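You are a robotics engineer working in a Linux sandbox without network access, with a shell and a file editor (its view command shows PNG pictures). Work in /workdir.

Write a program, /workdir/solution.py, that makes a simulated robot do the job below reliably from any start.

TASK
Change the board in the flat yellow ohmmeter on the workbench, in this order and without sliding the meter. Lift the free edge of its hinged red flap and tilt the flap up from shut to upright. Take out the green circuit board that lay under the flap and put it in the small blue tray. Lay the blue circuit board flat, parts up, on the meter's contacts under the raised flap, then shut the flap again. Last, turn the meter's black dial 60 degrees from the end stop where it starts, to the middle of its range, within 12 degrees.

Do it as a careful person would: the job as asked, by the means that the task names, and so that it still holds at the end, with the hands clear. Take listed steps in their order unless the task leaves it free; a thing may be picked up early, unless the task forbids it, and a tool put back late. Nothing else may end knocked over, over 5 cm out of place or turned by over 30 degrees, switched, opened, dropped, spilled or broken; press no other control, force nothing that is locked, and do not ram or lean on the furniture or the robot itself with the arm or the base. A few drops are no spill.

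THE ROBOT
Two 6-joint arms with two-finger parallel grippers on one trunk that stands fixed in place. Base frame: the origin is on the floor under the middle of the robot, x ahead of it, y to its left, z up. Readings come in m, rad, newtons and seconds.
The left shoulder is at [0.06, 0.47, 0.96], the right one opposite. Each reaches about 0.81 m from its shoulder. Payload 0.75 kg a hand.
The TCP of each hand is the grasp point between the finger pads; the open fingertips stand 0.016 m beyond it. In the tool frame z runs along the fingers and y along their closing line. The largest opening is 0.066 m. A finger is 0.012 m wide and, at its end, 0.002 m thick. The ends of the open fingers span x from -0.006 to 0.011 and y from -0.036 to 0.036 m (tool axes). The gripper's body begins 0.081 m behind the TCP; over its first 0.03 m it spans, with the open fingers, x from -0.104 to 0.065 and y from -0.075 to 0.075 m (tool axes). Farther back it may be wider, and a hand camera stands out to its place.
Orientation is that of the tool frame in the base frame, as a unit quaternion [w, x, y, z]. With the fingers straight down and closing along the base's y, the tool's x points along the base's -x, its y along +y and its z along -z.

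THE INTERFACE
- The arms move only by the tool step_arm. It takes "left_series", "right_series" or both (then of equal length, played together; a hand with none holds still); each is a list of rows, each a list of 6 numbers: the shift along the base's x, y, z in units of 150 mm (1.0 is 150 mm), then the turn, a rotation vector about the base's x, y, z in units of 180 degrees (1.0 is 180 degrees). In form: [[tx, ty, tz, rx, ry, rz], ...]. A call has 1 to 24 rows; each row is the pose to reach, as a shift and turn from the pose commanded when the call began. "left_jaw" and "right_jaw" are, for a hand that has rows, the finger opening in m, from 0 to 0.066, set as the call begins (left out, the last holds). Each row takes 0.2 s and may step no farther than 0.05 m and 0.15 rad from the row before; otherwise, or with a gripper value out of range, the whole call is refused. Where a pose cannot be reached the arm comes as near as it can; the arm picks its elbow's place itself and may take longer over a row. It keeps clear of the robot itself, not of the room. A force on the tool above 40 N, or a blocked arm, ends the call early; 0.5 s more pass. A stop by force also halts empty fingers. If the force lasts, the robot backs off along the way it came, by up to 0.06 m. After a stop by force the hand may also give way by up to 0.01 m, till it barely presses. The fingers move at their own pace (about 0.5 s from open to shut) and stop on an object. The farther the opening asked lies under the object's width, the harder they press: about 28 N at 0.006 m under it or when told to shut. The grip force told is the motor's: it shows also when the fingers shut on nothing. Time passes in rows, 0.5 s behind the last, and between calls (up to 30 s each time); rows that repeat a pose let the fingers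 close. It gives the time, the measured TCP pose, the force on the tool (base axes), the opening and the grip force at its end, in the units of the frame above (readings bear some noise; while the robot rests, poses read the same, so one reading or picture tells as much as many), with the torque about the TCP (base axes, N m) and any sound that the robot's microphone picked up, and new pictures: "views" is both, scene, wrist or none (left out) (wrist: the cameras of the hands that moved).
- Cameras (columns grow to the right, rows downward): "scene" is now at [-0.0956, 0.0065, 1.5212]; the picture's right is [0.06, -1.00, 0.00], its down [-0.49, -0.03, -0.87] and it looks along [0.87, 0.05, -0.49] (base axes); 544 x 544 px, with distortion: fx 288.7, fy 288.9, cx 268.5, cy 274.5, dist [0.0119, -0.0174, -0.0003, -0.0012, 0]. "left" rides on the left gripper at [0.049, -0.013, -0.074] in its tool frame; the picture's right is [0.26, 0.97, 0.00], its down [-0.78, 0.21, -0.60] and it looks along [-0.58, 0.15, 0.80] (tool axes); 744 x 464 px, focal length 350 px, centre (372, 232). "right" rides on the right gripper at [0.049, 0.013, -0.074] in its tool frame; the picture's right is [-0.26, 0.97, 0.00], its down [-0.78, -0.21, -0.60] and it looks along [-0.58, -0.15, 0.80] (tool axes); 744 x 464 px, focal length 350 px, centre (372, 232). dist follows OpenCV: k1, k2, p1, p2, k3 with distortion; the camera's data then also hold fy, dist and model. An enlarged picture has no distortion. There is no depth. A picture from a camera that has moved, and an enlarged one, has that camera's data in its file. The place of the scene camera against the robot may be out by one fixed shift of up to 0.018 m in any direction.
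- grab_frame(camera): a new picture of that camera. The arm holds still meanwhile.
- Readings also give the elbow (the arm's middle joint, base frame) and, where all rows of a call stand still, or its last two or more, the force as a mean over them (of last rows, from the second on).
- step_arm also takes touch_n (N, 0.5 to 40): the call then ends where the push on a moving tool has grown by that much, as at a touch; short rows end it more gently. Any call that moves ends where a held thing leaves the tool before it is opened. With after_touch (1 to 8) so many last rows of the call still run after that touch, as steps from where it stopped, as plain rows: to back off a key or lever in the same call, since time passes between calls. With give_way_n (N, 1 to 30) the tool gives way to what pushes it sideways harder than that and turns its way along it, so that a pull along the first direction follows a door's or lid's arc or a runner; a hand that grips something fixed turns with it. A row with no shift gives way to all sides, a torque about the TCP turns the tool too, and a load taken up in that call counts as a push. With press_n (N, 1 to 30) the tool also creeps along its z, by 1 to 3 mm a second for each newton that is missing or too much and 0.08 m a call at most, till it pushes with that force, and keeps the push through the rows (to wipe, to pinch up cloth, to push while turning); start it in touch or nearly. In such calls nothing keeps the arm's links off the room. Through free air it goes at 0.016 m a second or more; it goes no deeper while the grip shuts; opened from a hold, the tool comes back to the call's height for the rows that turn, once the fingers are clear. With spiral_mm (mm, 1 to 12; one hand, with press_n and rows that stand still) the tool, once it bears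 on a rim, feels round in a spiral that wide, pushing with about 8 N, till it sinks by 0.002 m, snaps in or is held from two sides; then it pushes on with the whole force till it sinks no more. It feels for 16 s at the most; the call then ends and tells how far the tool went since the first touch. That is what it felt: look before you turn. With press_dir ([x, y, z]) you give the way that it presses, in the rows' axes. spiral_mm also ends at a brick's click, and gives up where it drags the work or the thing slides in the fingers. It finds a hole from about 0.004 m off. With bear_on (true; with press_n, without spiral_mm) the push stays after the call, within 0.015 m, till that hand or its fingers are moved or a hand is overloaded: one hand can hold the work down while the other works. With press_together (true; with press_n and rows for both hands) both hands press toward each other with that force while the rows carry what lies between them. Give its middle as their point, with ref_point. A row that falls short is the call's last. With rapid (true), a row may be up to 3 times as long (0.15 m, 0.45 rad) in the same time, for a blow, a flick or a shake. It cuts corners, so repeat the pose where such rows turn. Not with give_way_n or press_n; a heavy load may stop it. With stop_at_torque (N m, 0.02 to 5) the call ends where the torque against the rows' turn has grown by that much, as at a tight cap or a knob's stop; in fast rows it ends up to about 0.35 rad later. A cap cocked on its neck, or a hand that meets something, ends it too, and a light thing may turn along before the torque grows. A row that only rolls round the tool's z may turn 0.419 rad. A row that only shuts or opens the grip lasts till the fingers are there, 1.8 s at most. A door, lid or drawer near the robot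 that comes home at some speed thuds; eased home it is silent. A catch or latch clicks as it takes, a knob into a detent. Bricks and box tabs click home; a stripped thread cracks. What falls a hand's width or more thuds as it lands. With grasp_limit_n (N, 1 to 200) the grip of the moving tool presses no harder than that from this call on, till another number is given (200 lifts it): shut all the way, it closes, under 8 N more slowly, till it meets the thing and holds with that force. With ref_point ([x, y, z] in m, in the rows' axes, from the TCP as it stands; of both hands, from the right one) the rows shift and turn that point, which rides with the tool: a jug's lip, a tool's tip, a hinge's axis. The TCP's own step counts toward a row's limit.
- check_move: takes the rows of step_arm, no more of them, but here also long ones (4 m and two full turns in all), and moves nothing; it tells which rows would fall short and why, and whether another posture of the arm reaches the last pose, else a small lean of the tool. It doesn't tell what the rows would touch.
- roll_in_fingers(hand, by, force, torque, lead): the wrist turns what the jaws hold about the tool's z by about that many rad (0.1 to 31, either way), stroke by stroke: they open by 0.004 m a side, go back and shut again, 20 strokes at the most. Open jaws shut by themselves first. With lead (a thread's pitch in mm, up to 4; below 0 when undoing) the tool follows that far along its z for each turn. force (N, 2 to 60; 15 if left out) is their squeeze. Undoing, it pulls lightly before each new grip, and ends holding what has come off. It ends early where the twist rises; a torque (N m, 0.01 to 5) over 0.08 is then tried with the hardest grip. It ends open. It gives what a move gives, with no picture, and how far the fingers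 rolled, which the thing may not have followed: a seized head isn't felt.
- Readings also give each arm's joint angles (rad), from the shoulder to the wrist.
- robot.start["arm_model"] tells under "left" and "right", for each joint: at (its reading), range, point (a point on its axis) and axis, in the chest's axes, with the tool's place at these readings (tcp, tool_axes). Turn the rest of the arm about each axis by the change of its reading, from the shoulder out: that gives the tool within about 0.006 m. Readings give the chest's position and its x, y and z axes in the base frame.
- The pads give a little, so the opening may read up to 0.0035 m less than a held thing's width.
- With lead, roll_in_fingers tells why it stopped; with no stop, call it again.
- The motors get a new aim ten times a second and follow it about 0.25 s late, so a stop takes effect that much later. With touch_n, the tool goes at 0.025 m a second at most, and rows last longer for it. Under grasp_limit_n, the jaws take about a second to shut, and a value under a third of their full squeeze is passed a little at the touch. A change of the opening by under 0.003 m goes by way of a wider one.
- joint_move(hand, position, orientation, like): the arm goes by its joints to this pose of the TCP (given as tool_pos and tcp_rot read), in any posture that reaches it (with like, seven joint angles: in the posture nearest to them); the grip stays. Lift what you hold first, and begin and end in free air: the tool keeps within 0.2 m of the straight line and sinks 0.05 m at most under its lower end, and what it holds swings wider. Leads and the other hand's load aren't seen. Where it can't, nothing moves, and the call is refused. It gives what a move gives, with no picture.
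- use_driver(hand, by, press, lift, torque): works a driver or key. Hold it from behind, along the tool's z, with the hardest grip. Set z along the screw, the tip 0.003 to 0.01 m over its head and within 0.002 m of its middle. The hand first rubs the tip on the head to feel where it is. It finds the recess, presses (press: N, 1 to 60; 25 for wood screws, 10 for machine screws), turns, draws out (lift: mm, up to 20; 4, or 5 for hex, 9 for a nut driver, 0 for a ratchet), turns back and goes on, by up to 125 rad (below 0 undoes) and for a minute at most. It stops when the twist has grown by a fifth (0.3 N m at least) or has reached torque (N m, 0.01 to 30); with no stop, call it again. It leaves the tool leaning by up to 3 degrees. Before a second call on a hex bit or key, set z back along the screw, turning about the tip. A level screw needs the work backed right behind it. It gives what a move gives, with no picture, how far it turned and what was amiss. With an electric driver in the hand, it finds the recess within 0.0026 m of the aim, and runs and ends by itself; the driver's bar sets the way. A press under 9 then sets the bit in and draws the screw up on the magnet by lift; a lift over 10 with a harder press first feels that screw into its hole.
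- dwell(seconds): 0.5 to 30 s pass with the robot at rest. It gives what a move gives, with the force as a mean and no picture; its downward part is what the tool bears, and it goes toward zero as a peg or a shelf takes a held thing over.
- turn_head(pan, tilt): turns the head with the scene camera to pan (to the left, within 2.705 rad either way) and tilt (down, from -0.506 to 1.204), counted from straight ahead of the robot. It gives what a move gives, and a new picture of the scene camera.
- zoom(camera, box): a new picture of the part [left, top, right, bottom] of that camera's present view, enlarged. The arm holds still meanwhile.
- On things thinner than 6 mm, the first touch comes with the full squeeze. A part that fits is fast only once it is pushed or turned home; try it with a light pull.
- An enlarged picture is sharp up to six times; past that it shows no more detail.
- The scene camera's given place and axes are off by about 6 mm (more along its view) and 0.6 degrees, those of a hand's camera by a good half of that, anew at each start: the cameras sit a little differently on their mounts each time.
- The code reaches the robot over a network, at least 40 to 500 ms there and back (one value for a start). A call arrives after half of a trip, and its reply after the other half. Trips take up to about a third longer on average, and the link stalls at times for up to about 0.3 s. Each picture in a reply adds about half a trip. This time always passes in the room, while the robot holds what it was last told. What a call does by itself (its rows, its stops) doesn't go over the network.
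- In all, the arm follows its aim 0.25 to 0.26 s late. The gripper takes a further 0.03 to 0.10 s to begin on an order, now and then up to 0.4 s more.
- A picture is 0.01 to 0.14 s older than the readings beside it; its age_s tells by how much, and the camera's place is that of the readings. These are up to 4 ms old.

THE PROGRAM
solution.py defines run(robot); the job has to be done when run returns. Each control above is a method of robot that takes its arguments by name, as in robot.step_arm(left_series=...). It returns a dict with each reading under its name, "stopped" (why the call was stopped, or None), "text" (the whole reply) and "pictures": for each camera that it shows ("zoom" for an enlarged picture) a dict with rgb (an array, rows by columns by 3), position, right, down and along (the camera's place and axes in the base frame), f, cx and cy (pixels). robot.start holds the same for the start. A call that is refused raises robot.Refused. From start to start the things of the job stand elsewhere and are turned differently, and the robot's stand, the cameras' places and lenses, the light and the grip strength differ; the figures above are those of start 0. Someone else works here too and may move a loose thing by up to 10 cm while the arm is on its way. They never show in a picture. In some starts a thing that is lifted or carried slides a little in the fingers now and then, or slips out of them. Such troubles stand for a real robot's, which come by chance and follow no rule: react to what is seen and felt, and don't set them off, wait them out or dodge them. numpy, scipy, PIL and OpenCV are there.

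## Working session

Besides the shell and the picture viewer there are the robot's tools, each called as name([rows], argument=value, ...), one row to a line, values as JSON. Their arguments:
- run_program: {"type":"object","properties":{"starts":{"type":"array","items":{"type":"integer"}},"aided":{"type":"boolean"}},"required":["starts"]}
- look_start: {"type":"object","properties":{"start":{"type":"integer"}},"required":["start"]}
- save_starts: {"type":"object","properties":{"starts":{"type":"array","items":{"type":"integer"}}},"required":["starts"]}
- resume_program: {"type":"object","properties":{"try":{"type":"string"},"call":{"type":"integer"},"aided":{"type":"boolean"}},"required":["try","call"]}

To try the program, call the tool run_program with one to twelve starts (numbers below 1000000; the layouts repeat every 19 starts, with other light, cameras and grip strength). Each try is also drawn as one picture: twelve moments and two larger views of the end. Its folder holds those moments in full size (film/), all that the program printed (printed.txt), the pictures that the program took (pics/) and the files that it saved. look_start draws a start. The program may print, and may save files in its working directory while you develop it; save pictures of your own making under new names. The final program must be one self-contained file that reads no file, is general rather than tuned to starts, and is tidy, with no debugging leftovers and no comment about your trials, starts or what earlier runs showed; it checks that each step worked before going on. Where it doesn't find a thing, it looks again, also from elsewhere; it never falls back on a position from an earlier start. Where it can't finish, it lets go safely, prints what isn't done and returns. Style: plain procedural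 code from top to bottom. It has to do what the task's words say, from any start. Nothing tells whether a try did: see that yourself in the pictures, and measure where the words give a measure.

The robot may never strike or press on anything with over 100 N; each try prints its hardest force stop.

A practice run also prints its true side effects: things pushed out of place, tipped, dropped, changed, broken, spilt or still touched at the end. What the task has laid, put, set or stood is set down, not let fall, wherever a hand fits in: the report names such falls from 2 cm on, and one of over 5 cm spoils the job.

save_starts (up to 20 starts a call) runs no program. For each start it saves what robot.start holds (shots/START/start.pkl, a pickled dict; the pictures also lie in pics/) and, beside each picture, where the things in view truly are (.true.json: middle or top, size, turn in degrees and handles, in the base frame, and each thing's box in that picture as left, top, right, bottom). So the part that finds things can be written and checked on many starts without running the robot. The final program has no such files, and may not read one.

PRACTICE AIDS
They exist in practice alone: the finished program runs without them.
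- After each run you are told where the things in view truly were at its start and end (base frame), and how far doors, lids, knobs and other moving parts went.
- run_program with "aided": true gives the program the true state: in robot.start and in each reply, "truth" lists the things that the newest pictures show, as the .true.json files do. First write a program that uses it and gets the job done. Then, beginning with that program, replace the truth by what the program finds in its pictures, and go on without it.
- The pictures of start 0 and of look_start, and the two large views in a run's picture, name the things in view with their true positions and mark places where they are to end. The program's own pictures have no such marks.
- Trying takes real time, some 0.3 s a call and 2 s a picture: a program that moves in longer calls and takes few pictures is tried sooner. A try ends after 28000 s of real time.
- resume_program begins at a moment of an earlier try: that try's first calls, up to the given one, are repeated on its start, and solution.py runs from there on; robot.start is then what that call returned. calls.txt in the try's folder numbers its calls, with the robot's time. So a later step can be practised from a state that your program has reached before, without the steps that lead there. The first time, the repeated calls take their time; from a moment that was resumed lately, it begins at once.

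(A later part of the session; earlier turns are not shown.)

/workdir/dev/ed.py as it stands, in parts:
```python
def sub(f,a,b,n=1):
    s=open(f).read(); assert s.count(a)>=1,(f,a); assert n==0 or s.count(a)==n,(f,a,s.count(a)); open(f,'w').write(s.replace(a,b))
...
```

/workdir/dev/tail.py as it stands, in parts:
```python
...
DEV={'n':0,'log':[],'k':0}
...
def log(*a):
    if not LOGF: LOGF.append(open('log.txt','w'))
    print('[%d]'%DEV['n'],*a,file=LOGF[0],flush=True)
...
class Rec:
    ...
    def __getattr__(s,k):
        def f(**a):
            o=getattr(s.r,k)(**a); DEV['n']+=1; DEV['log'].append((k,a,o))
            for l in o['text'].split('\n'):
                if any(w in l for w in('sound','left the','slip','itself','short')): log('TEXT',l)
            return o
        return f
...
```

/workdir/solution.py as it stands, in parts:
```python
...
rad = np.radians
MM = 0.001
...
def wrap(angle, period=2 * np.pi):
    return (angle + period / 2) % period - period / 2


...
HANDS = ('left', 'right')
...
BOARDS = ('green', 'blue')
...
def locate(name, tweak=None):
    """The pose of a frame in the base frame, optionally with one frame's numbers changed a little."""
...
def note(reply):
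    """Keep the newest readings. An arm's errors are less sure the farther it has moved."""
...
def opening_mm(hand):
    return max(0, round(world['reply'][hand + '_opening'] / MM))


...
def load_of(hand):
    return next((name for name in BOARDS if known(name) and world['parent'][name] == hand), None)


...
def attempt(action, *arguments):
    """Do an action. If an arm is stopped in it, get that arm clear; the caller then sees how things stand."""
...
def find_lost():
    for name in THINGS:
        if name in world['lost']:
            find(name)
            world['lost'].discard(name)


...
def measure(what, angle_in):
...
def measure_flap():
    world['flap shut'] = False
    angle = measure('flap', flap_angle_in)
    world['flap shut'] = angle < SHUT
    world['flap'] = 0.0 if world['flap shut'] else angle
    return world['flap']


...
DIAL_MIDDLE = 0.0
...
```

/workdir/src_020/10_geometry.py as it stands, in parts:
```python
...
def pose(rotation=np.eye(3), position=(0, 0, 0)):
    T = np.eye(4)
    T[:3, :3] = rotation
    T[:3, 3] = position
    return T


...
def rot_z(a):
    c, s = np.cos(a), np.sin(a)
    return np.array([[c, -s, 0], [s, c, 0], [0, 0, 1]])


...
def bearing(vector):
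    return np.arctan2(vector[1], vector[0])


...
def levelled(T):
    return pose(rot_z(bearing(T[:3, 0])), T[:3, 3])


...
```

```bash
cd /workdir; cat src/70_flap.py src/80_boards.py
```

```text
# ---------------------------------------------------------------- the flap
# It is led loosely between the fingers, not gripped, so that nothing tugs at the meter.

FORK_RADIUS = 0.072
FORK_DEPTH = 0.017
FORK_OPENING = 0.024


def fork_pose(angle, azimuth, tilt, flip):
    """A tool pose that reaches in from the side with a finger on each face of the flap."""
    flap = flap_pose(angle)
    along = pointing(azimuth, tilt)[:, 2]
    closing = flap[:3, 2] - (flap[:3, 2] @ along) * along
    closing *= flip / norm(closing)
    axes = np.c_[np.cross(closing, along), closing, along]
    middle = apply(flap, [-FORK_RADIUS, np.sign(along[1]) * (FORK_DEPTH / 2 - 0.014), 0])
    tip = middle + along * FORK_DEPTH / 2 / abs(along[1])
    return locate('meter') @ pose(axes, tip - axes @ [0.0034, 0, 0.016])


def fork_slack(angle, azimuth, tilt, flip):
    """The angle by which the flap trails the middle of the fork."""
    along = pointing(azimuth, tilt)[:, 2]
    sine = abs(flap_pose(angle)[:3, 2] @ along)
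    return (FORK_OPENING * np.sqrt(1 - sine ** 2) - FORK_DEPTH * sine / abs(along[1]) - 0.006) / 2 / FORK_RADIUS


def plan_fork():
    boxes = obstacles(skip=('flap', 'tab', 'foot'))
    options = []
    for hand, side, azimuth, tilt, flip in itertools.product(
            HANDS, (1, -1), rad(np.arange(50, 91, 5)), rad(np.arange(55, 81, 5)), (1, -1)):
        fork = (side * azimuth, tilt, flip)
        arc = [fork_pose(angle, *fork) for angle in rad(np.linspace(-6, 99, 8))]
        poses = [backed_off(arc[0], 0.05)] + arc + [backed_off(arc[-1], 0.05)]
        cost = strain(hand, *poses)
        if cost < np.inf and np.abs(np.diff([joints_for(hand, T) for T in poses], axis=0)).max() < 0.8:
            cost += room_cost(min(fork_slack(angle, *fork) for angle in (0, UPRIGHT)), rad(4.5), rad(0.5))
            options.append((cost, lambda poses=poses: room_cost(
                min(hand_gap(T, FORK_OPENING, boxes) for T in poses), 0.016, 0.004), (hand, fork)))
    plan = cheapest(options)[1]
    if plan is None:
        raise RuntimeError('the flap is out of reach')
    return plan


def swing_flap(goal):
    hand, fork = plan_fork()
    start = world['flap']
    withdraw(other_hand(hand))
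    travel(hand, backed_off(fork_pose(start, *fork), 0.06))
    if not look(hand, 'meter'):
        return
    glide(hand, backed_off(fork_pose(start, *fork), 0.04), opening=FORK_OPENING + 0.004 + 0.012 * np.sin(start))
    if not look(hand, 'meter'):
        return
    close_in(hand, backed_off(fork_pose(start, *fork), 0.025), backed_off(fork_pose(start, *fork), 0.04), 0.004)
    glide(hand, fork_pose(start, *fork), stride=0.008)
    end = goal + np.sign(goal - start) * fork_slack(goal, *fork) - rad(2) * (goal == 0)
    arc = np.linspace(start, end, int(abs(end - start) / rad(5)) + 2)
    glide(hand, *[fork_pose(angle, *fork) for angle in arc], opening=FORK_OPENING, free=False)
    world['flap'], world['flap shut'] = goal, False
    glide(hand, fork_pose(goal, *fork), opening=FORK_OPENING + 0.004 + 0.012 * np.sin(goal), free=False)
    glide(hand, backed_off(fork_pose(goal, *fork), 0.06))


def set_flap(goal, tolerance):
    for swings in range(6):
        if abs(measure_flap() - goal) <= tolerance:
            return
        if swings < 5:
            attempt(swing_flap, goal)
    raise RuntimeError(f"the flap stays at {np.degrees(world['flap']):.0f} degrees")


# ---------------------------------------------------------------- the boards
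# A board is taken by its capacitor, which can be gripped from any side. Where that arm cannot reach the goal,
# the other hand takes it over by its edges. A grip is a tool pose in the board's frame.

GOAL = {'green': 'tray', 'blue': 'meter'}
TILTS = rad(np.arange(25, 62, 4))
IN_HAND = (0.04, 0.04, 0.06, 0.0015, 0.0015, 0.0015)
GRIP_POINT = np.array([6, 0, 13]) * MM
LAID = (0.01, 0.01, 0.08, 0.003, 0.003, 0.0007)


def capacitor_grip(azimuth, tilt):
    axes = pointing(azimuth, tilt)
    return pose(axes, CAPACITOR + 0.002 * UP - axes @ FINGER_CORNER)


def edge_grip(azimuth, tilt):
    axes = pointing(azimuth, tilt)
    return pose(axes, np.array([-0.016 * np.cos(azimuth), 0, -0.0035]) - axes @ FINGER_CORNER)


def loose_opening(grip):
    """The opening at which a grip just lets go."""
    by_capacitor = norm(apply(grip, FINGER_CORNER) - CAPACITOR) < 0.014
    return 0.022 if by_capacitor else 0.056


def tilt_cost(tilt):
    return ((tilt - rad(33)) / rad(18)) ** 2


def resting_places(name):
    """The poses that a board may be let go in, each with a cost for being askew, off centre or not quite down."""
    support = locate(GOAL[name])
    if name == 'blue':
        return [(0, support @ pose(rot_z(yaw), PAD)) for yaw in rad([-90, 90])]
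    return [(3 * wrap(yaw, np.pi / 2) ** 2 + 50 * abs(shift) + 300 * lift,
             support @ pose(rot_z(yaw), TRAY_FLOOR) @ pose(position=(shift, 0, lift)))
            for yaw, shift, lift in itertools.product(rad(np.arange(0, 360, 7.5)), (-0.006, 0, 0.006), (0, 0.004, 0.008))]


def parking_places(name):
    """Poses on the pad for changing the grip on a board, each with a cost for the turn that is then left to do."""
    period = np.pi if name == 'blue' else 2 * np.pi
    return [(4 * abs(wrap(yaw + np.pi / 2, period)), locate('meter') @ pose(rot_z(yaw), PAD - (0.01, 0, 0)))
            for yaw in rad(np.arange(0, 360, 10))]


def plan_laying(name, hand, grip, places):
    """The best of these places to let go of a board in this grip, as (cost, pose)."""
    boxes = obstacles(skip=(name, 'bench', 'pad'))
    under = max(0, -apply(grip, FINGER_CORNER)[2]) * UP

    def further(board):
        T = board @ grip
        cost = strain(hand, T, backed_off(T, 0.05), shifted(T, 0.04 * UP))
        if cost == np.inf:
            return cost
        room = min(hand_gap(T, loose_opening(grip), boxes), gap(apply(board, BOARD_POINTS + 0.004 * UP), boxes))
        return cost + room_cost(room, 0.006, 0.002) + clutter_cost(T)

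    wrists = np.array([board for _, board in places]) @ backed_off(grip, HAND_LENGTH)[:, 3]
    near = norm(wrists[:, :3] - SHOULDER[hand], axis=1) < WRIST_REACH + 0.01
    places = [(cost, shifted(board, under)) for cost, board in itertools.compress(places, near)]
    return cheapest([(cost, functools.partial(further, board), board) for cost, board in places])


def edge_grips(name, hand):
    """The edge grips in which a hand can take a board to its goal, with their costs."""
    places = resting_places(name)
    grips = [(tilt_cost(tilt), edge_grip(azimuth, tilt)) for azimuth in (0, np.pi) for tilt in TILTS]
    grips = [(cost + plan_laying(name, hand, grip, places)[0], grip) for cost, grip in grips]
    return [(cost, grip) for cost, grip in grips if cost < np.inf]


def plan_meeting(name, giver, grip, taker_grips):
    """Where to hold a board for the other hand, low over the bench, as (cost, (board pose, the taker's grip))."""
    taker = other_hand(giver)
    taker_grips = [(cost + room_cost(gap_between_hands(taken, WIDE_OPEN, grip, loose_opening(grip)), 0.022, 0.008), taken)
                   for cost, taken in taker_grips]
    taker_grips = sorted((entry for entry in taker_grips if entry[0] < np.inf), key=lambda entry: entry[0])[:2]
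    boxes = obstacles(skip=(name,))
    meter = locate('meter')

    def further(board, taken):
        room = gap(apply(board, BOARD_POINTS), boxes)
        room = min(room, hand_gap(board @ grip, 0.022, boxes)) if room > 0.01 else room
        room = min(room, hand_gap(board @ taken, WIDE_OPEN, boxes)) if room > 0.01 else room
        return room_cost(room, 0.018, 0.01)

    options = []
    for back, side, lean, heading in itertools.product(
            (-0.03, -0.01), np.arange(-0.06, 0.22, 0.02), rad([0, 12, 24]), rad([40, 50, 60, 70] if taker_grips else [])):
        yaw = heading * (1 if giver == 'right' else -1) - bearing(grip[:3, 2])
        board = pose(rot_y(-lean) @ rot_z(yaw), apply(meter, (back, side, 0.07)))
        giver_cost = strain(giver, board @ grip, backed_off(board @ grip, 0.05))
        for cost, taken in taker_grips if giver_cost < np.inf else []:
            cost += giver_cost + strain(taker, board @ taken, backed_off(board @ taken, 0.06)) - 20 * back + 2 * lean
            for rise in (-0.03, -0.015, 0, 0.015):
                raised = shifted(board, rise * UP)
                options.append((cost + 30 * rise + 1, functools.partial(further, raised, taken), (raised, taken)))
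    return cheapest(options, 8)


def plan_pick(name, board, onward):
    """The best way to take a board from this pose, as (cost, (hand, grip)); onward gives the cost of what follows."""
    boxes = obstacles(skip=(name, 'bench', 'pad'))

    def further(hand, grip):
        T = board @ grip
        cost = room_cost(hand_gap(T, loose_opening(grip), boxes), 0.006, 0.002) + clutter_cost(T)
        return cost + onward(hand, grip) if cost < np.inf else cost

    options = []
    for hand, azimuth, tilt in itertools.product(HANDS, rad(np.arange(0, 360, 5)), TILTS):
        grip = capacitor_grip(azimuth, tilt)
        T = board @ grip
        cost = strain(hand, T, backed_off(T, 0.05), shifted(T, 0.03 * UP)) + tilt_cost(tilt)
        options.append((cost, functools.partial(further, hand, grip), (hand, grip)))
    return cheapest(options)


def plan_route(name, board):
    """The pick that brings a board from this pose to its goal: at one go, else by both hands, else by way of the pad."""
    places = resting_places(name)
    plan = plan_pick(name, board, lambda hand, grip: plan_laying(name, hand, grip, places)[0])
    if plan[1] is None:
        grips = {hand: edge_grips(name, other_hand(hand)) for hand in HANDS}
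        plan = plan_pick(name, board, lambda hand, grip: plan_meeting(name, hand, grip, grips[hand])[0])
    if plan[1] is None:
        places = parking_places(name)
        plan = plan_pick(name, board, lambda hand, grip: plan_laying(name, hand, grip, places)[0])
    return plan


def take(hand, name, grip):
    attach(name, hand, locate(name), IN_HAND)
    world['level'] = grip[2, :3]
    world['lost'].discard(name)


def turned_in_hand(board, turn):
    return pose(position=GRIP_POINT) @ small_pose(np.r_[turn, 0, 0, 0]) @ pose(position=-GRIP_POINT) @ board


def grip_of(name):
    """The tool's pose on a held board. A sag does not count, since the board rights itself as it is set down."""
    board = world['pose'][name]
    axis = np.cross(board[:3, 2], world['level'])
    return inv(turned_in_hand(board, axis / (norm(axis) + 1e-9) * np.arctan2(norm(axis), board[:3, 2] @ world['level'])))


def holds(hand, name):
    """Whether the board is still between the fingers. How it sits there is measured anew."""
    view = hand_view(hand)
    if opening_mm(hand) < 3:
        return False
    loosen(name, IN_HAND)
    sight('meter', view, GOOD_FIT)
    share, lesson = match(name, view)
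    if share < GOOD_FIT:
        board = inv(grip_of(name))
        guesses = [locate(hand) @ turned_in_hand(turned_in_hand(board, yaw * world['level']), (0, sag, 0))
                   for yaw in rad(np.arange(-30, 31, 10)) for sag in rad(np.arange(-48, 49, 8))]
        if discover(name, view, hand, guesses, 1.5 * np.array(IN_HAND), max(FAIR_FIT, share + 0.1)):
            return True
    if share >= FAIR_FIT:
        correct(*lesson)
    else:
        sight(name, scene_view(locate(name)[:3, 3]), GOOD_FIT)
    return True


def sits_firm(hand, name):
    before = world['pose'][name]
    return holds(hand, name) and norm(pose_step(inv(before) @ world['pose'][name])[:3]) < rad(6)


def make_room(hand, place):
    if norm(locate(hand)[:3, 3] - place) < 0.2:
        withdraw(hand)


def pick(name, hand, grip):
    world['lost'].add(name)
    withdraw(other_hand(hand))
    travel(hand, backed_off(locate(name) @ grip, 0.05))
    if not look(hand, name):
        return
    glide(hand, backed_off(locate(name) @ grip, 0.015), opening=loose_opening(grip))
    if look(hand, name):
        close_in(hand, locate(name) @ grip, backed_off(locate(name) @ grip, 0.015))
        if 0.003 < set_opening(hand, 0) < 0.01:
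            take(hand, name, grip)
            glide(hand, shifted(locate(hand), 0.012 * UP), stride=0.004)
            return
        set_opening(hand, loose_opening(grip))
    glide(hand, backed_off(locate(hand), 0.05))


def hand_over(name, giver, board, taken):
    taker = other_hand(giver)
    make_room(taker, board[:3, 3])
    carry(giver, board @ inv(world['pose'][name]))
    if not sits_firm(giver, name):
        return
    travel(taker, backed_off(locate(name) @ taken, 0.06))
    if not sits_firm(giver, name) or not look(taker, name):
        return
    glide(taker, backed_off(locate(name) @ taken, 0.025), stride=0.008)
    if look(taker, name) and doubt(taker, name) < 0.003:
        close_in(taker, locate(name) @ taken, backed_off(locate(name) @ taken, 0.025))
        if 0.044 < set_opening(taker, 0) < 0.054:
            take(taker, name, taken)
            set_opening(giver, 0.022)
            glide(giver, backed_off(locate(giver), 0.06), stride=0.008)
            return
        set_opening(taker, WIDE_OPEN)
    glide(taker, backed_off(locate(taker), 0.05))


def lay(name, hand, board, support):
    """Set the held board down at this pose on its support, let go and back away.

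    A support that does not show from over it is first sought anew; if it then stays hidden, that find holds.
    """
    local = inv(locate(support)) @ board
    floor = (TRAY_FLOOR if support == 'tray' else PAD)[2]
    sag = -apply(grip_of(name) @ world['pose'][name], BOARD_POINTS)[:, 2].min()
    hover = sag + (0.042 - local[2, 3] if support == 'tray' else 0.02)

    def target(height):
        return shifted(locate(support) @ local @ grip_of(name), height * UP)

    make_room(other_hand(hand), board[:3, 3])
    carry(hand, target(hover))
    if not sits_firm(hand, name):
        return
    if not look(hand, support) and support not in world['sought']:
        world['lost'].add(support)
        world['sought'].add(support)
        return
    world['sought'].discard(support)
    glide(hand, target(hover - 0.005), target(0.007), stride=0.005)
    glide(hand, target(0), stride=0.003, free=False)
    set_opening(hand, loose_opening(grip_of(name)))
    attach(name, support, shifted(locate(support) @ local, (floor - local[2, 3]) * UP), LAID)
    world['lost'] |= {support, name}
    glide(hand, backed_off(locate(hand), 0.05), stride=0.008)
    if look(hand, support, name):
        world['lost'] -= {support, name}


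def in_place(name, slack=1.0):
    board = inv(locate(GOAL[name])) @ locate(name)
    if name == 'green':
        return (np.abs(apply(board, SHAPES[name][0]['points'])) < (0.055, 0.05, 0.02)).all()
    centred = (np.abs(board[:3, 3] - PAD) < slack * np.array([0.005, 0.005, 0.003])).all()
    return centred and abs(board[0, 0]) < slack * 0.14 and board[2, 2] > 0.995


def advance(name):
    """Do what comes next for a board that is not yet in place."""
    hand = world['parent'][name]
    trace('state', name, hand)
    if hand not in HANDS:
        plan = plan_route(name, locate(name))[1]
        if plan is None:
            raise RuntimeError(f'the {NOUN[name]} is out of reach')
        pick(name, *plan)
    elif not holds(hand, name):
        get_clear(hand)
    elif (board := plan_laying(name, hand, grip_of(name), resting_places(name))[1]) is not None:
        lay(name, hand, board, GOAL[name])
    elif (meeting := plan_meeting(name, hand, inv(world['pose'][name]), edge_grips(name, other_hand(hand)))[1]) is not None:
        hand_over(name, hand, *meeting)
    elif (board := plan_laying(name, hand, grip_of(name), parking_places(name))[1]) is not None:
        lay(name, hand, board, 'meter')
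    else:
        raise RuntimeError(f'the {NOUN[name]} has no way on')


def move_board(name):
    for turn in range(24):
        attempt(find_lost)
        if not world['lost'] and world['parent'][name] not in HANDS and in_place(name, 1 + turn / 24):
            return
        attempt(advance, name)
    raise RuntimeError(f'the {NOUN[name]} does not get into place')
```

```bash
cd /workdir; cat src/85_dial.py src/90_run.py; cat dev/tail.py dev/full.py dev/build.py
```

```text
# ---------------------------------------------------------------- the dial
# Its mark sweeps from 60 degrees left of the meter's x axis to 60 degrees right of it.

DIAL_MIDDLE = 0.0
KNOB_OPENING = 0.044


def knob_pose(azimuth, tilt):
    axes = pointing(azimuth, tilt)
    return locate('meter') @ pose(axes, KNOB - axes @ [0.0034, 0, 0.007])


def plan_stroke(turn):
    """A grip on the knob for as much of this turn as one stroke can do: (hand, azimuth, tilt, the stroke's turn)."""
    boxes = obstacles(skip=('knob', 'stem', 'body', 'display'))
    options = []
    for hand, azimuth, tilt, strokes in itertools.product(HANDS, rad(np.arange(-180, 180, 5)), TILTS, (1, 2, 3)):
        arc = [knob_pose(azimuth + share * turn / strokes, tilt) for share in np.linspace(0, 1, 4)]
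        poses = arc + [backed_off(arc[0], 0.05), backed_off(arc[-1], 0.05)]
        options.append((strain(hand, *poses) + tilt_cost(tilt) / 2 + 2 * strokes, lambda poses=poses: room_cost(
            min(hand_gap(T, KNOB_OPENING, boxes) for T in poses), 0.014, 0.005), (hand, azimuth, tilt, turn / strokes)))
    plan = cheapest(options)[1]
    if plan is None:
        raise RuntimeError('the dial is out of reach')
    return plan


def stroke_dial(turn):
    hand, azimuth, tilt, turn = plan_stroke(turn)
    withdraw(other_hand(hand))
    travel(hand, backed_off(knob_pose(azimuth, tilt), 0.05))
    if not look(hand, 'meter'):
        return
    glide(hand, backed_off(knob_pose(azimuth, tilt), 0.02), opening=KNOB_OPENING)
    if not look(hand, 'meter'):
        return
    close_in(hand, knob_pose(azimuth, tilt), backed_off(knob_pose(azimuth, tilt), 0.02), 0.002)
    if 0.022 < set_opening(hand, 0) < 0.032:
        arc = azimuth + np.linspace(0, turn, int(abs(turn) / rad(3)) + 2)[1:]
        glide(hand, *[knob_pose(angle, tilt) for angle in arc], stride=0.015, free=False)
    set_opening(hand, KNOB_OPENING)
    glide(hand, backed_off(locate(hand), 0.05), stride=0.01)


def set_dial(goal):
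    for strokes in range(7):
        turn = wrap(goal - measure('dial', dial_angle_in))
        if abs(turn) < rad(6.5 if strokes < 4 else 9):
            return
        if strokes < 6:
            attempt(stroke_dial, turn)
    raise RuntimeError(f'the dial stays {abs(np.degrees(turn)):.0f} degrees off')


# ---------------------------------------------------------------- the job

def survey():
    start = world['reply']
    face(start['head pan, tilt'][0], 0.75)
    for hand in HANDS:
        jump(hand, readings_for(hand, rest_pose(hand)))
    find('meter')
    to_meter = locate('meter')[:3, 3] - locate('head')[:3, 3]
    face(bearing(to_meter), np.arctan2(-to_meter[2], norm(to_meter[:2])))
    attach('green', 'meter', locate('meter') @ pose(rot_z(-np.pi / 2), PAD), (0.004, 0.004, 0.05, 0.003, 0.003, 0.0003))
    world['lost'] |= {'tray', 'blue'}
    find_lost()
    for hand in HANDS:
        attempt(get_bearings, hand)


def check_all():
    """Draw both hands back and look the finished work over."""
    for hand in HANDS:
        attempt(withdraw, hand)
    if measure_flap() > rad(4):
        raise RuntimeError('the flap is not shut')
    if abs(wrap(measure('dial', dial_angle_in) - DIAL_MIDDLE)) > rad(10):
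        raise RuntimeError('the dial is off the middle')
    for name in ('tray',) + BOARDS:
        loosen(name, NUDGED)
        if not sight(name, scene_view(locate(name)[:3, 3])):
            find(name)
        if name in BOARDS and not in_place(name, 2):
            raise RuntimeError(f'the {NOUN[name]} is out of its place')


def let_go(hand):
    """Set down what a hand still holds where it is, and draw the hand back."""
    name = load_of(hand)
    if name is not None and opening_mm(hand) >= 3:
        height = locate(name)[2, 3] - locate('bench')[2, 3] - support_level(locate(name)[:3, 3])
        glide(hand, shifted(locate(hand), -height * UP), stride=0.004, free=False)
        attach(name, 'bench', locate(name), LEANING)
    if name is not None or opening_mm(hand) < 60:
        get_clear(hand)
    withdraw(hand)


def run(robot):
    steps = [('find the things', survey),
             ('raise the flap', lambda: set_flap(UPRIGHT, rad(9))),
             ('put the green board in the tray', lambda: move_board('green')),
             ('lay the blue board on the contacts', lambda: move_board('blue')),
             ('shut the flap', lambda: set_flap(0.0, SHUT)),
             ('turn the dial', lambda: set_dial(DIAL_MIDDLE)),
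             ('confirm the result', check_all)]
    begin(robot)
    for number, (_, step) in enumerate(steps):
        try:
            step()
            trace('done', number)
        except (RuntimeError, InterruptedError, robot.Refused) as trouble:
            print(f"Stopped: {trouble}. Not done: {', '.join(words for words, _ in steps[number:])}.")
            break
    else:
        print('The board is changed and the dial is set.')
        return
    for hand in HANDS:
        try:
            attempt(let_go, hand)
        except (RuntimeError, robot.Refused) as trouble:
            print(f'The {hand} hand could not be drawn back: {trouble}.')
# ================= dev only
import pickle, time, os
np.set_printoptions(precision=1,suppress=True,linewidth=170)
DEV={'n':0,'log':[],'k':0}
def overlay(name,view,T):
    im=view['rgb'][...,::-1].copy()
    P=outline(view,pieces_of(name)[:4] if name in HANDS else pieces_of(name),[] if name in HANDS else bystanders(name,view),T,3)[0]
    if len(P):
      for u in project(view,apply(T,P)):
        if abs(u).max()<5000: cv2.circle(im,(int(round(u[0])),int(round(u[1]))),0,(255,255,0),-1)
    return im
LOGF=[]
def log(*a):
    if not LOGF: LOGF.append(open('log.txt','w'))
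    print('[%d]'%DEV['n'],*a,file=LOGF[0],flush=True)
def trace(kind,*a):
    if kind=='sight':
        name,view,T,share,surprise,step=a
        log('  sight %-6s %-13s share %.2f surprise %.1f'%(name,view['camera'],share,surprise),step*1000)
        if name not in HANDS: cv2.imwrite('o%03d_%s_%s.jpg'%(DEV['n'],name,view['camera'][0]),overlay(name,view,T))
    elif kind=='move':
        hand,q=a; r=world['reply']
        log('move',hand,'at',locate(hand)[:3,3]*1000,'miss',(tool_pose(hand,joint_readings(hand))[:3,3]-tool_pose(hand,q)[:3,3])*1000,'dq',(joint_readings(hand)-q)*1000,'F',r[hand+'_contact_force'],'open',r[hand+'_opening'])
    elif kind=='stop': log('STOP',a[0],a[1]['stopped'],a[1]['text'][:300]); print('STOP',DEV['n'],a[1]['stopped'])
    elif kind=='flap': log('  flap share %.2f angle %.1f'%(a[1],np.degrees(a[2])))
    elif kind=='dial': log('  dial max %.0f med %.0f conc %.2f angle %.1f'%(a[1].max(),np.median(a[1]),abs(a[2]),np.degrees(np.angle(a[2]))))
    elif kind=='done': snap('step%d'%a[0])
    else: log(kind,*a)
class Rec:
    def __init__(s,r): s.r=r; s.start=r.start; s.Refused=r.Refused
    def __getattr__(s,k):
        def f(**a):
            o=getattr(s.r,k)(**a); DEV['n']+=1; DEV['log'].append((k,a,o))
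            for l in o['text'].split('\n'):
                if any(w in l for w in('sound','left the','slip','itself','short')): log('TEXT',l)
            return o
        return f
def show():
    log(*['%s@%s %s y%d t%d'%(n,world['parent'][n],np.round(locate(n)[:3,3]*1000).astype(int),np.degrees(bearing(locate(n)[:3,0])),np.degrees(np.arccos(min(1,locate(n)[2,2])))) for n in THINGS if known(n)])
def snap(tag):
    show(); log('SNAP',tag); pickle.dump((DEV['n'],{k:v for k,v in world.items() if k!='robot'}),open('snap_%s.pkl'%tag,'wb'))
def restore(robot,path):
    DEV['n'],w=pickle.load(open(path,'rb')); world.clear(); world.update(w); world['robot']=robot
def devrun(robot,body):
    robot=Rec(robot)
    try: body(robot)
    finally:
        pickle.dump((robot.start,DEV['log']),open('calls.pkl','wb')); print('calls',DEV['n'],'cpu',round(time.process_time()))
body=run
def run(robot): devrun(robot,body)
import sys,glob
src=''.join(open(f).read() for f in sorted(glob.glob('/workdir/src/*.py')))
for f in sys.argv[1:]: src+='\n\n'+open(f).read()
open('/workdir/solution.py','w').write(src.rstrip('\n')+'\n')
```

```bash
cd /workdir; cat dev/sm.sh dev/lg.sh dev/e3.py dev/ed.py; ls runs/020_start92 | grep -v '^o[0-9]'; for r in runs/020_* runs/019_start{64,89,90,93}; do echo $r; grep -B1 SNAP $r/log.txt | grep meter@ | awk '{print $2,$3,$4,$5,$6}' | tr '\n' ' '; echo; done
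```

```text
#!/bin/bash
# short summary of a try: states, angles, weak sights
for r in "$@"; do echo "== $r"; awk '
/state/{printf "%s %s@%s; ",$1,$3,$4}
/STOP|TEXT/{printf "%s; ",substr($0,1,140)}
/ flap share/{printf "%s flap %s(%s); ",$1,$6,$4}
/ dial max/{printf "%s dial %s(%s); ",$1,$10,$8}
/doubt/{if($NF>2.5)printf "%s DOUBT %.1f; ",$1,$NF}
/sight/{ if($7<0.5 && !($3=="meter" && $4!="scene")) printf "%s !%s/%s %s; ",$1,$3,substr($4,1,1),$7; else if($9>4) printf "%s ?%s/%s s%s; ",$1,$3,substr($4,1,1),$9}
END{print ""}' /workdir/runs/$r/log.txt; done
#!/bin/bash
# usage: lg.sh rundir [from [to]]
sed -e 's/ dq .* F / F /' -e 's/\[array.*//' -e 's/ camera */ /' -e 's/  */ /g' /workdir/runs/$1/log.txt | awk -v a=${2:-0} -v b=${3:-9999} '{n=substr($1,2)+0} n>=a&&n<=b' | cut -c1-${W:-170}
def body(robot):
    restore(robot,'/workdir/runs/009_start0/snap_green.pkl')
    find('blue'); show()
    move_board('blue'); snap('blue')
    set_flap(0,rad(3)); snap('shut')
    set_dial(0); snap('dial')
    for hand in HANDS: withdraw(hand)
    scene_view(locate('meter')[:3,3])
def run(robot): devrun(robot,body)
def sub(f,a,b,n=1):
    s=open(f).read(); assert s.count(a)>=1,(f,a); assert n==0 or s.count(a)==n,(f,a,s.count(a)); open(f,'w').write(s.replace(a,b))
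def redef(f,name,new):
    s=open(f).read(); i=s.index('\ndef %s('%name)+1; j=s.find('\n\n\n',i)
    if j<0: j=len(s.rstrip('\n'))
    open(f,'w').write(s[:i]+new.strip('\n')+s[j:])
G='src/10_geometry.py'; S='src/20_shapes.py'; B='src/30_belief.py'; V='src/40_vision.py'; M='src/50_motion.py'; K='src/60_looking.py'; F='src/70_flap.py'; D='src/80_boards.py'; X='src/85_dial.py'; R='src/90_run.py'
calls.pkl
calls.txt
film
film.png
log.txt
pics
printed.txt
snap_step0.pkl
snap_step1.pkl
snap_step2.pkl
snap_step3.pkl
snap_step4.pkl
snap_step5.pkl
snap_step6.pkl
solution.py
runs/020_start113
meter@bench [ 662 -109 799] meter@bench [ 662 -108 801] meter@bench [ 663 -108 803] meter@bench [ 663 -108 804] meter@bench [ 663 -109 804] meter@bench [ 660 -108 804] meter@bench [ 660 -108 803] 
runs/020_start88
meter@bench [ 649 -125 802] meter@bench [ 649 -124 801] meter@bench [ 638 -111 801] meter@bench [ 639 -111 802] meter@bench [ 639 -111 802] meter@bench [ 639 -111 802] meter@bench [ 640 -111 802] 
runs/020_start92
meter@bench [606 -90 796] y0 meter@bench [606 -90 796] y0 meter@bench [605 -90 798] y0 meter@bench [605 -90 799] y0 meter@bench [605 -90 799] y0 meter@bench [604 -89 799] y0 meter@bench [604 -89 799] y0 
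runs/020_start95
meter@bench [607 -35 798] y0 meter@bench [606 -35 798] y0 meter@bench [606 -35 797] y0 meter@bench [606 -34 799] y0 meter@bench [606 -34 799] y0 meter@bench [606 -33 799] y0 meter@bench [606 -33 798] y0 
runs/020_start96
meter@bench [372 554 798] y44 meter@bench [371 556 799] y44 meter@bench [372 555 799] y44 meter@bench [372 555 799] y43 meter@bench [372 556 800] y44 meter@bench [372 556 800] y44 meter@bench [372 556 800] y44 
runs/019_start64
meter@bench [606 0 801] y0 meter@bench [608 0 801] y0 meter@bench [607 1 801] y0 meter@bench [607 1 801] y0 meter@bench [607 1 801] y0 meter@bench [606 1 801] y0 meter@bench [606 1 801] y0 
runs/019_start89
meter@bench [ 631 -114 805] meter@bench [ 633 -113 802] meter@bench [ 633 -113 802] meter@bench [ 633 -113 802] meter@bench [ 633 -113 802] meter@bench [ 629 -113 802] meter@bench [ 629 -113 802] 
runs/019_start90
meter@bench [602 -85 803] y0 meter@bench [602 -85 805] y0 meter@bench [603 -85 802] y0 meter@bench [603 -85 802] y0 meter@bench [603 -85 802] y0 meter@bench [603 -85 802] y0 meter@bench [603 -85 802] y0 
runs/019_start93
meter@bench [614 -55 798] y0 meter@bench [616 -52 801] y0 meter@bench [617 -55 801] y0 meter@bench [616 -55 801] y0 meter@bench [617 -54 801] y0 meter@bench [617 -55 800] y0 meter@bench [618 -55 800] y0 
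```

```bash
cd /workdir; python3 - <<'E'
exec(open('dev/ed.py').read())
sub(X,"""    for strokes in range(7):
        turn = wrap(goal - measure('dial', dial_angle_in))
""","""    for strokes in range(7):
        turn = wrap(goal - measure_dial())
""")
s=open(K).read().rstrip('\n')+'''


def measure_dial():
    """The mark's angle, with the hands drawn back, since a glint on a finger looks much like the mark."""
    for hand in HANDS:
        attempt(withdraw, hand)
    return measure('dial', dial_angle_in)
'''
open(K,'w').write(s)
sub(R,"""    for hand in HANDS:
        attempt(withdraw, hand)
    if measure_flap() > rad(4):
        raise RuntimeError('the flap is not shut')
    if abs(wrap(measure('dial', dial_angle_in) - DIAL_MIDDLE)) > rad(10):
        raise RuntimeError('the dial is off the middle')
""","""    if abs(wrap(measure_dial() - DIAL_MIDDLE)) > rad(10):
        raise RuntimeError('the dial is off the middle')
    if measure_flap() > rad(4):
        raise RuntimeError('the flap is not shut')
""")
sub(R,"""    find_lost()
    for hand""","""    attempt(find_lost)
    for hand""")
E
grep -n levelled src/*.py
cat > dev/drop.py <<'E'
# dev only: lets a held board go in mid-carry, to exercise the recovery
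import zlib
class Drop(Rec):
    def __init__(s,r):
        Rec.__init__(s,r)
        rng=np.random.default_rng(zlib.crc32(r.start['pictures']['scene']['rgb'].tobytes()))
        s.left={n:int(rng.integers(4,45)) for n in BOARDS}; print('drop after rows',s.left)
    def step_arm(s,**a):
        call=Rec.__getattr__(s,'step_arm')
        hand='left' if 'left_series' in a else 'right'; rows=a[hand+'_series']; name=load_of(hand)
        if name is None or hand+'_jaw' in a or 'views' in a or s.left[name]<0: return call(**a)
        if len(rows)<=s.left[name]:
            s.left[name]-=len(rows); return call(**a)
        k=max(1,s.left[name]); s.left[name]=-1
        call(**{**a,hand+'_series':rows[:k]})
        o=call(**{hand+'_series':[[0]*6]*4,hand+'_jaw':min(0.066,opening_mm(hand)*MM+0.012)})
        o=dict(call(**{hand+'_series':[[0]*6]*5,hand+'_jaw':0}))
        note(o); log('DROP',name,hand,locate(name)[:3,3]*1000); print('DROP',DEV['n'],name,hand,np.round(locate(name)[:3,3]*1000))
        o['stopped']='dropped'; return o
body=run
def run(robot):
    robot=Drop(robot)
    try: body(robot)
    finally:
        pickle.dump((robot.start,DEV['log']),open('calls.pkl','wb')); print('calls',DEV['n'],'cpu',round(time.process_time()))
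E
python3 dev/build.py dev/tail.py dev/drop.py; python3 -c "import ast;ast.parse(open('/workdir/solution.py').read())"
```

```text
src/10_geometry.py:70:def levelled(T):
```

```bash
cd /workdir; python3 - <<'E'
exec(open('dev/ed.py').read())
sub(G,"""def levelled(T):
    return pose(rot_z(bearing(T[:3, 0])), T[:3, 3])


""","")
E
python3 dev/build.py dev/tail.py dev/drop.py
```

```text
(no output)
```

run_program(starts=[114,115,116,117,118,119])

```text
start 114: the program ran to its end; ended at 315 s after 139 calls; force stops 0; side effects: none; picture: runs/021_start114/film.png
truly, at the start (base frame, m): ohmmeter clamp middle [0.6, -0.088, 0.871], turned to -0.0 degrees (shut 0.0, open 100.0); circuit board middle [0.608, -0.088, 0.84], turned 90.0 degrees; parts tray middle [0.661, 0.14, 0.812], turned -165.0 degrees; circuit board middle [0.69, -0.218, 0.806], turned 134.0 degrees; ohmmeter range dial middle [0.586, 0.007, 0.846], turned to -0.0 degrees (shut 0.0, open 120.0); battery middle [0.59, -0.258, 0.807], turned 180.0 degrees
truly, at the end (base frame, m): ohmmeter clamp middle [0.6, -0.087, 0.871], turned to -0.0 degrees (shut 0.0, open 100.0); circuit board middle [0.656, 0.137, 0.81], turned 104.0 degrees; parts tray middle [0.661, 0.14, 0.812], turned -165.0 degrees; circuit board middle [0.603, -0.087, 0.84], turned 91.0 degrees; ohmmeter contacts top [0.608, -0.087, 0.834], turned -90.0 degrees; ohmmeter range dial middle [0.586, 0.008, 0.846], turned to 60.5 degrees (shut 0.0, open 120.0); hand brush middle [0.615, -0.58, 0.839], turned 93.0 degrees
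truly, parts that move: ohmmeter clamp turns from 0 (shut) to 100 (open) degrees: -0 at the start, -0 to 92.9 on the way, -0 at the end; ohmmeter range dial turns from 0 (shut) to 120 (open) degrees: -0 at the start, -0 to 60.5 on the way, 60.5 at the end; pillar drill chuck guard turns from 0 (shut) to 120 (open) degrees: 0 at the start, 0 to 0 on the way, 0 at the end; pillar drill chuck turns from 0 (shut) to 360 (open) degrees: 0 at the start, 0 to 0 on the way, 0 at the end; pillar drill quill slides from 0 (shut) to 60 (open) mm: -0 at the start, -0 to -0 on the way, -0 at the end; pillar drill feed lever turns from 0 (shut) to 90 (open) degrees: -0 at the start, -0 to -0 on the way, -0 at the end; workshop bench third drawer slides from 0 (shut) to 330 (open) mm: 0 at the start, 0 to 0 on the way, 0 at the end; soldering station temperature dial turns from 0 (shut) to 180 (open) degrees: 0 at the start, 0 to 0 on the way, 0 at the end
drop after rows {'green': 31, 'blue': 6}
DROP 53 green left [622.  43. 866.]
STOP 53 dropped
DROP 87 blue right [ 689. -215.  818.]
STOP 87 dropped
The board is changed and the dial is set.
calls 139 cpu 47

start 115: the program ran to its end; ended at 336 s after 132 calls; force stops 0; side effects: none; picture: runs/021_start115/film.png
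truly, at the start (base frame, m): ohmmeter clamp middle [0.402, 0.518, 0.871], turned to -0.0 degrees (shut 0.0, open 100.0); circuit board middle [0.407, 0.523, 0.84], turned 135.0 degrees; parts tray middle [0.183, 0.733, 0.812], turned 48.0 degrees; circuit board middle [0.579, 0.518, 0.806], turned -72.0 degrees; ohmmeter contacts top [0.407, 0.523, 0.834], turned -45.0 degrees; ohmmeter range dial middle [0.325, 0.575, 0.846], turned to -0.0 degrees (shut 0.0, open 120.0); ohmmeter middle [0.372, 0.559, 0.833], turned -45.0 degrees; pillar drill switch middle [0.491, 0.746, 1.07], turned to -0.0 degrees (shut 0.0, open 50.0); battery middle [0.515, 0.39, 0.807], turned -135.0 degrees; pillar drill chuck guard middle [0.495, 0.744, 0.966], turned to 0.0 degrees (shut 0.0, open 120.0)
truly, at the end (base frame, m): ohmmeter clamp middle [0.4, 0.518, 0.871], turned to -0.0 degrees (shut 0.0, open 100.0); circuit board middle [0.183, 0.734, 0.81], turned -42.0 degrees; parts tray middle [0.183, 0.733, 0.812], turned 48.0 degrees; circuit board middle [0.406, 0.524, 0.84], turned 135.0 degrees; ohmmeter range dial middle [0.323, 0.575, 0.846], turned to 60.7 degrees (shut 0.0, open 120.0); ohmmeter middle [0.371, 0.559, 0.833], turned -45.0 degrees; battery middle [0.515, 0.39, 0.807], turned -135.0 degrees
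truly, parts that move: ohmmeter clamp turns from 0 (shut) to 100 (open) degrees: -0 at the start, -0 to 94.1 on the way, -0 at the end; ohmmeter range dial turns from 0 (shut) to 120 (open) degrees: -0 at the start, -0 to 60.7 on the way, 60.7 at the end; pillar drill switch turns from 0 (shut) to 50 (open) degrees: -0 at the start, -0 to -0 on the way, -0 at the end; pillar drill chuck guard turns from 0 (shut) to 120 (open) degrees: 0 at the start, 0 to 0 on the way, 0 at the end; pillar drill chuck turns from 0 (shut) to 360 (open) degrees: 0 at the start, 0 to 0 on the way, 0 at the end; pillar drill quill slides from 0 (shut) to 60 (open) mm: -0 at the start, -0 to -0 on the way, -0 at the end; pillar drill feed lever turns from 0 (shut) to 90 (open) degrees: -0 at the start, -0 to -0 on the way, -0 at the end; workshop bench third drawer slides from 0 (shut) to 330 (open) mm: 0 at the start, 0 to 0 on the way, 0 at the end
drop after rows {'green': 19, 'blue': 21}
DROP 37 green left [302. 610. 877.]
STOP 37 dropped
DROP 73 blue left [456. 471. 859.]
STOP 73 dropped
The board is changed and the dial is set.
calls 132 cpu 131

start 116: the program ran to its end; ended at 152 s after 62 calls; force stops 0; side effects: circuit board was let fall 5 cm into its place; picture: runs/021_start116/film.png
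truly, at the start (base frame, m): ohmmeter clamp middle [0.6, -0.063, 0.871], turned to -0.0 degrees (shut 0.0, open 100.0); circuit board middle [0.608, -0.063, 0.84], turned 90.0 degrees; parts tray middle [0.664, 0.188, 0.812], turned -152.0 degrees; circuit board middle [0.696, -0.166, 0.806], turned -24.0 degrees; ohmmeter range dial middle [0.586, 0.032, 0.846], turned to -0.0 degrees (shut 0.0, open 120.0); hand brush middle [0.615, -0.68, 0.839], turned 93.0 degrees
truly, at the end (base frame, m): ohmmeter clamp middle [0.659, -0.063, 0.926], turned to 91.9 degrees (shut 0.0, open 100.0); circuit board middle [0.647, 0.139, 0.831], turned 118.0 degrees; parts tray middle [0.664, 0.188, 0.812], turned -152.0 degrees; circuit board middle [0.696, -0.166, 0.806], turned -24.0 degrees; ohmmeter contacts top [0.608, -0.063, 0.834], turned -90.0 degrees; ohmmeter range dial middle [0.586, 0.032, 0.846], turned to 0.0 degrees (shut 0.0, open 120.0); hand brush middle [0.615, -0.68, 0.839], turned 93.0 degrees
truly, parts that move: ohmmeter clamp turns from 0 (shut) to 100 (open) degrees: -0 at the start, -0 to 91.9 on the way, 91.9 at the end; ohmmeter range dial turns from 0 (shut) to 120 (open) degrees: -0 at the start, -0 to -0 on the way, 0 at the end; pillar drill chuck guard turns from 0 (shut) to 120 (open) degrees: 0 at the start, 0 to 0 on the way, 0 at the end; pillar drill chuck turns from 0 (shut) to 360 (open) degrees: 0 at the start, 0 to 0 on the way, 0 at the end; pillar drill quill slides from 0 (shut) to 60 (open) mm: -0 at the start, -0 to -0 on the way, -0 at the end; pillar drill feed lever turns from 0 (shut) to 90 (open) degrees: -0 at the start, -0 to -0 on the way, -0 at the end; disc sander switch turns from 0 (shut) to 50 (open) degrees: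 -0 at the start, -0 to -0 on the way, -0 at the end; workshop bench third drawer slides from 0 (shut) to 330 (open) mm: 0 at the start, 0 to 0 on the way, 0 at the end
drop after rows {'green': 29, 'blue': 41}
DROP 52 green left [650. 141. 874.]
STOP 52 dropped
Stopped: the green board is out of reach. Not done: put the green board in the tray, lay the blue board on the contacts, shut the flap, turn the dial, confirm the result.
calls 62 cpu 31

start 117: the program ran to its end; ended at 318 s after 129 calls; force stops 0; side effects: circuit board was let fall 4 cm into its place; picture: runs/021_start117/film.png
truly, at the start (base frame, m): ohmmeter clamp middle [0.6, -0.135, 0.871], turned to -0.0 degrees (shut 0.0, open 100.0); circuit board middle [0.608, -0.135, 0.84], turned 90.0 degrees; parts tray middle [0.624, 0.131, 0.812], turned 136.0 degrees; circuit board middle [0.725, -0.237, 0.806], turned 168.0 degrees; ohmmeter range dial middle [0.586, -0.04, 0.846], turned to -0.0 degrees (shut 0.0, open 120.0); battery middle [0.59, -0.305, 0.807], turned -180.0 degrees; ohmmeter middle [0.608, -0.085, 0.833], turned -90.0 degrees
truly, at the end (base frame, m): ohmmeter clamp middle [0.6, -0.135, 0.871], turned to -0.0 degrees (shut 0.0, open 100.0); circuit board middle [0.617, 0.111, 0.81], turned 137.0 degrees; parts tray middle [0.624, 0.131, 0.812], turned 136.0 degrees; circuit board middle [0.604, -0.132, 0.84], turned -92.0 degrees; ohmmeter contacts top [0.608, -0.135, 0.834], turned -90.0 degrees; ohmmeter range dial middle [0.586, -0.04, 0.846], turned to 60.0 degrees (shut 0.0, open 120.0)
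truly, parts that move: ohmmeter clamp turns from 0 (shut) to 100 (open) degrees: -0 at the start, -0 to 95.4 on the way, -0 at the end; ohmmeter range dial turns from 0 (shut) to 120 (open) degrees: -0 at the start, -0 to 60 on the way, 60 at the end; pillar drill chuck guard turns from 0 (shut) to 120 (open) degrees: 0 at the start, 0 to 0 on the way, 0 at the end; pillar drill chuck turns from 0 (shut) to 360 (open) degrees: 0 at the start, 0 to 0 on the way, 0 at the end; pillar drill quill slides from 0 (shut) to 60 (open) mm: -0 at the start, -0 to -0 on the way, -0 at the end; disc sander switch turns from 0 (shut) to 50 (open) degrees: -0 at the start, -0 to -0 on the way, -0 at the end; workshop bench second drawer slides from 0 (shut) to 330 (open) mm: 0 at the start, 0 to 0 on the way, 0 at the end; pillar drill feed lever turns from 0 (shut) to 90 (open) degrees: -0 at the start, -0 to -0 on the way, -0 at the end
drop after rows {'green': 31, 'blue': 35}
DROP 52 green left [610. 112. 840.]
STOP 52 dropped
DROP 69 blue right [ 590. -140.  849.]
STOP 69 dropped
The board is changed and the dial is set.
calls 129 cpu 47

start 118: the program ran to its end; ended at 264 s after 137 calls; force stops 0; side effects: none; picture: runs/021_start118/film.png
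truly, at the start (base frame, m): ohmmeter clamp middle [0.6, -0.04, 0.871], turned to -0.0 degrees (shut 0.0, open 100.0); circuit board middle [0.608, -0.04, 0.84], turned 90.0 degrees; parts tray middle [0.686, 0.218, 0.812], turned 162.0 degrees; circuit board middle [0.7, -0.15, 0.806], turned 83.0 degrees; ohmmeter range dial middle [0.586, 0.055, 0.846], turned to -0.0 degrees (shut 0.0, open 120.0); ohmmeter middle [0.608, 0.01, 0.833], turned -90.0 degrees; battery middle [0.59, -0.21, 0.807], turned 180.0 degrees
truly, at the end (base frame, m): ohmmeter clamp middle [0.6, -0.04, 0.871], turned to -0.0 degrees (shut 0.0, open 100.0); circuit board middle [0.686, 0.217, 0.81], turned 162.0 degrees; parts tray middle [0.686, 0.218, 0.812], turned 162.0 degrees; circuit board middle [0.609, -0.041, 0.84], turned 90.0 degrees; ohmmeter contacts top [0.609, -0.04, 0.834], turned -90.0 degrees; ohmmeter range dial middle [0.586, 0.055, 0.846], turned to 60.0 degrees (shut 0.0, open 120.0); hand brush middle [0.615, -0.53, 0.839], turned 93.0 degrees
truly, parts that move: ohmmeter clamp turns from 0 (shut) to 100 (open) degrees: -0 at the start, -0 to 95 on the way, -0 at the end; ohmmeter range dial turns from 0 (shut) to 120 (open) degrees: -0 at the start, -0 to 60 on the way, 60 at the end; pillar drill chuck guard turns from 0 (shut) to 120 (open) degrees: 0 at the start, 0 to 0 on the way, 0 at the end; pillar drill switch turns from 0 (shut) to 50 (open) degrees: -0 at the start, -0 to -0 on the way, -0 at the end; pillar drill chuck turns from 0 (shut) to 360 (open) degrees: 0 at the start, 0 to 0 on the way, 0 at the end; pillar drill quill slides from 0 (shut) to 60 (open) mm: -0 at the start, -0 to -0 on the way, -0 at the end; pillar drill feed lever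 turns from 0 (shut) to 90 (open) degrees: -0 at the start, -0 to -0 on the way, -0 at the end; soldering station temperature dial turns from 0 (shut) to 180 (open) degrees: 0 at the start, 0 to 0 on the way, 0 at the end
drop after rows {'green': 10, 'blue': 7}
DROP 51 green left [593.  -9. 870.]
STOP 51 dropped
DROP 86 blue right [ 696. -145.  833.]
STOP 86 dropped
The board is changed and the dial is set.
calls 137 cpu 35

start 119: the program ran to its end; ended at 320 s after 154 calls; force stops 0; side effects: none; picture: runs/021_start119/film.png
truly, at the start (base frame, m): ohmmeter clamp middle [0.6, -0.074, 0.871], turned to -0.0 degrees (shut 0.0, open 100.0); circuit board middle [0.608, -0.074, 0.84], turned 90.0 degrees; parts tray middle [0.646, 0.19, 0.812], turned -76.0 degrees; circuit board middle [0.698, -0.229, 0.806], turned 12.0 degrees; ohmmeter range dial middle [0.586, 0.021, 0.846], turned to -0.0 degrees (shut 0.0, open 120.0); battery middle [0.59, -0.244, 0.807], turned 180.0 degrees; ohmmeter middle [0.608, -0.024, 0.833], turned -90.0 degrees
truly, at the end (base frame, m): ohmmeter clamp middle [0.6, -0.073, 0.871], turned to -0.0 degrees (shut 0.0, open 100.0); circuit board middle [0.651, 0.193, 0.81], turned -166.0 degrees; parts tray middle [0.646, 0.19, 0.812], turned -76.0 degrees; circuit board middle [0.608, -0.072, 0.84], turned 90.0 degrees; ohmmeter contacts top [0.608, -0.073, 0.834], turned -90.0 degrees; ohmmeter range dial middle [0.586, 0.022, 0.846], turned to 59.1 degrees (shut 0.0, open 120.0); hand brush middle [0.615, -0.68, 0.839], turned 93.0 degrees
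truly, parts that move: ohmmeter clamp turns from 0 (shut) to 100 (open) degrees: -0 at the start, -0 to 92.8 on the way, -0 at the end; ohmmeter range dial turns from 0 (shut) to 120 (open) degrees: -0 at the start, -0 to 59.1 on the way, 59.1 at the end; pillar drill chuck guard turns from 0 (shut) to 120 (open) degrees: 0 at the start, 0 to 0 on the way, 0 at the end; pillar drill chuck turns from 0 (shut) to 360 (open) degrees: 0 at the start, 0 to 0 on the way, 0 at the end; pillar drill quill slides from 0 (shut) to 60 (open) mm: -0 at the start, -0 to -0 on the way, -0 at the end; pillar drill feed lever turns from 0 (shut) to 90 (open) degrees: -0 at the start, -0 to -0 on the way, -0 at the end; workshop bench third drawer slides from 0 (shut) to 330 (open) mm: 0 at the start, 0 to 0 on the way, 0 at the end; soldering station temperature dial turns from 0 (shut) to 180 (open) degrees: 0 at the start, 0 to 0 on the way, 0 at the end
drop after rows {'green': 16, 'blue': 12}
DROP 52 green left [574. -69. 862.]
STOP 52 dropped
DROP 98 blue right [ 686. -222.  861.]
STOP 98 dropped
The board is changed and the dial is set.
calls 154 cpu 57
```

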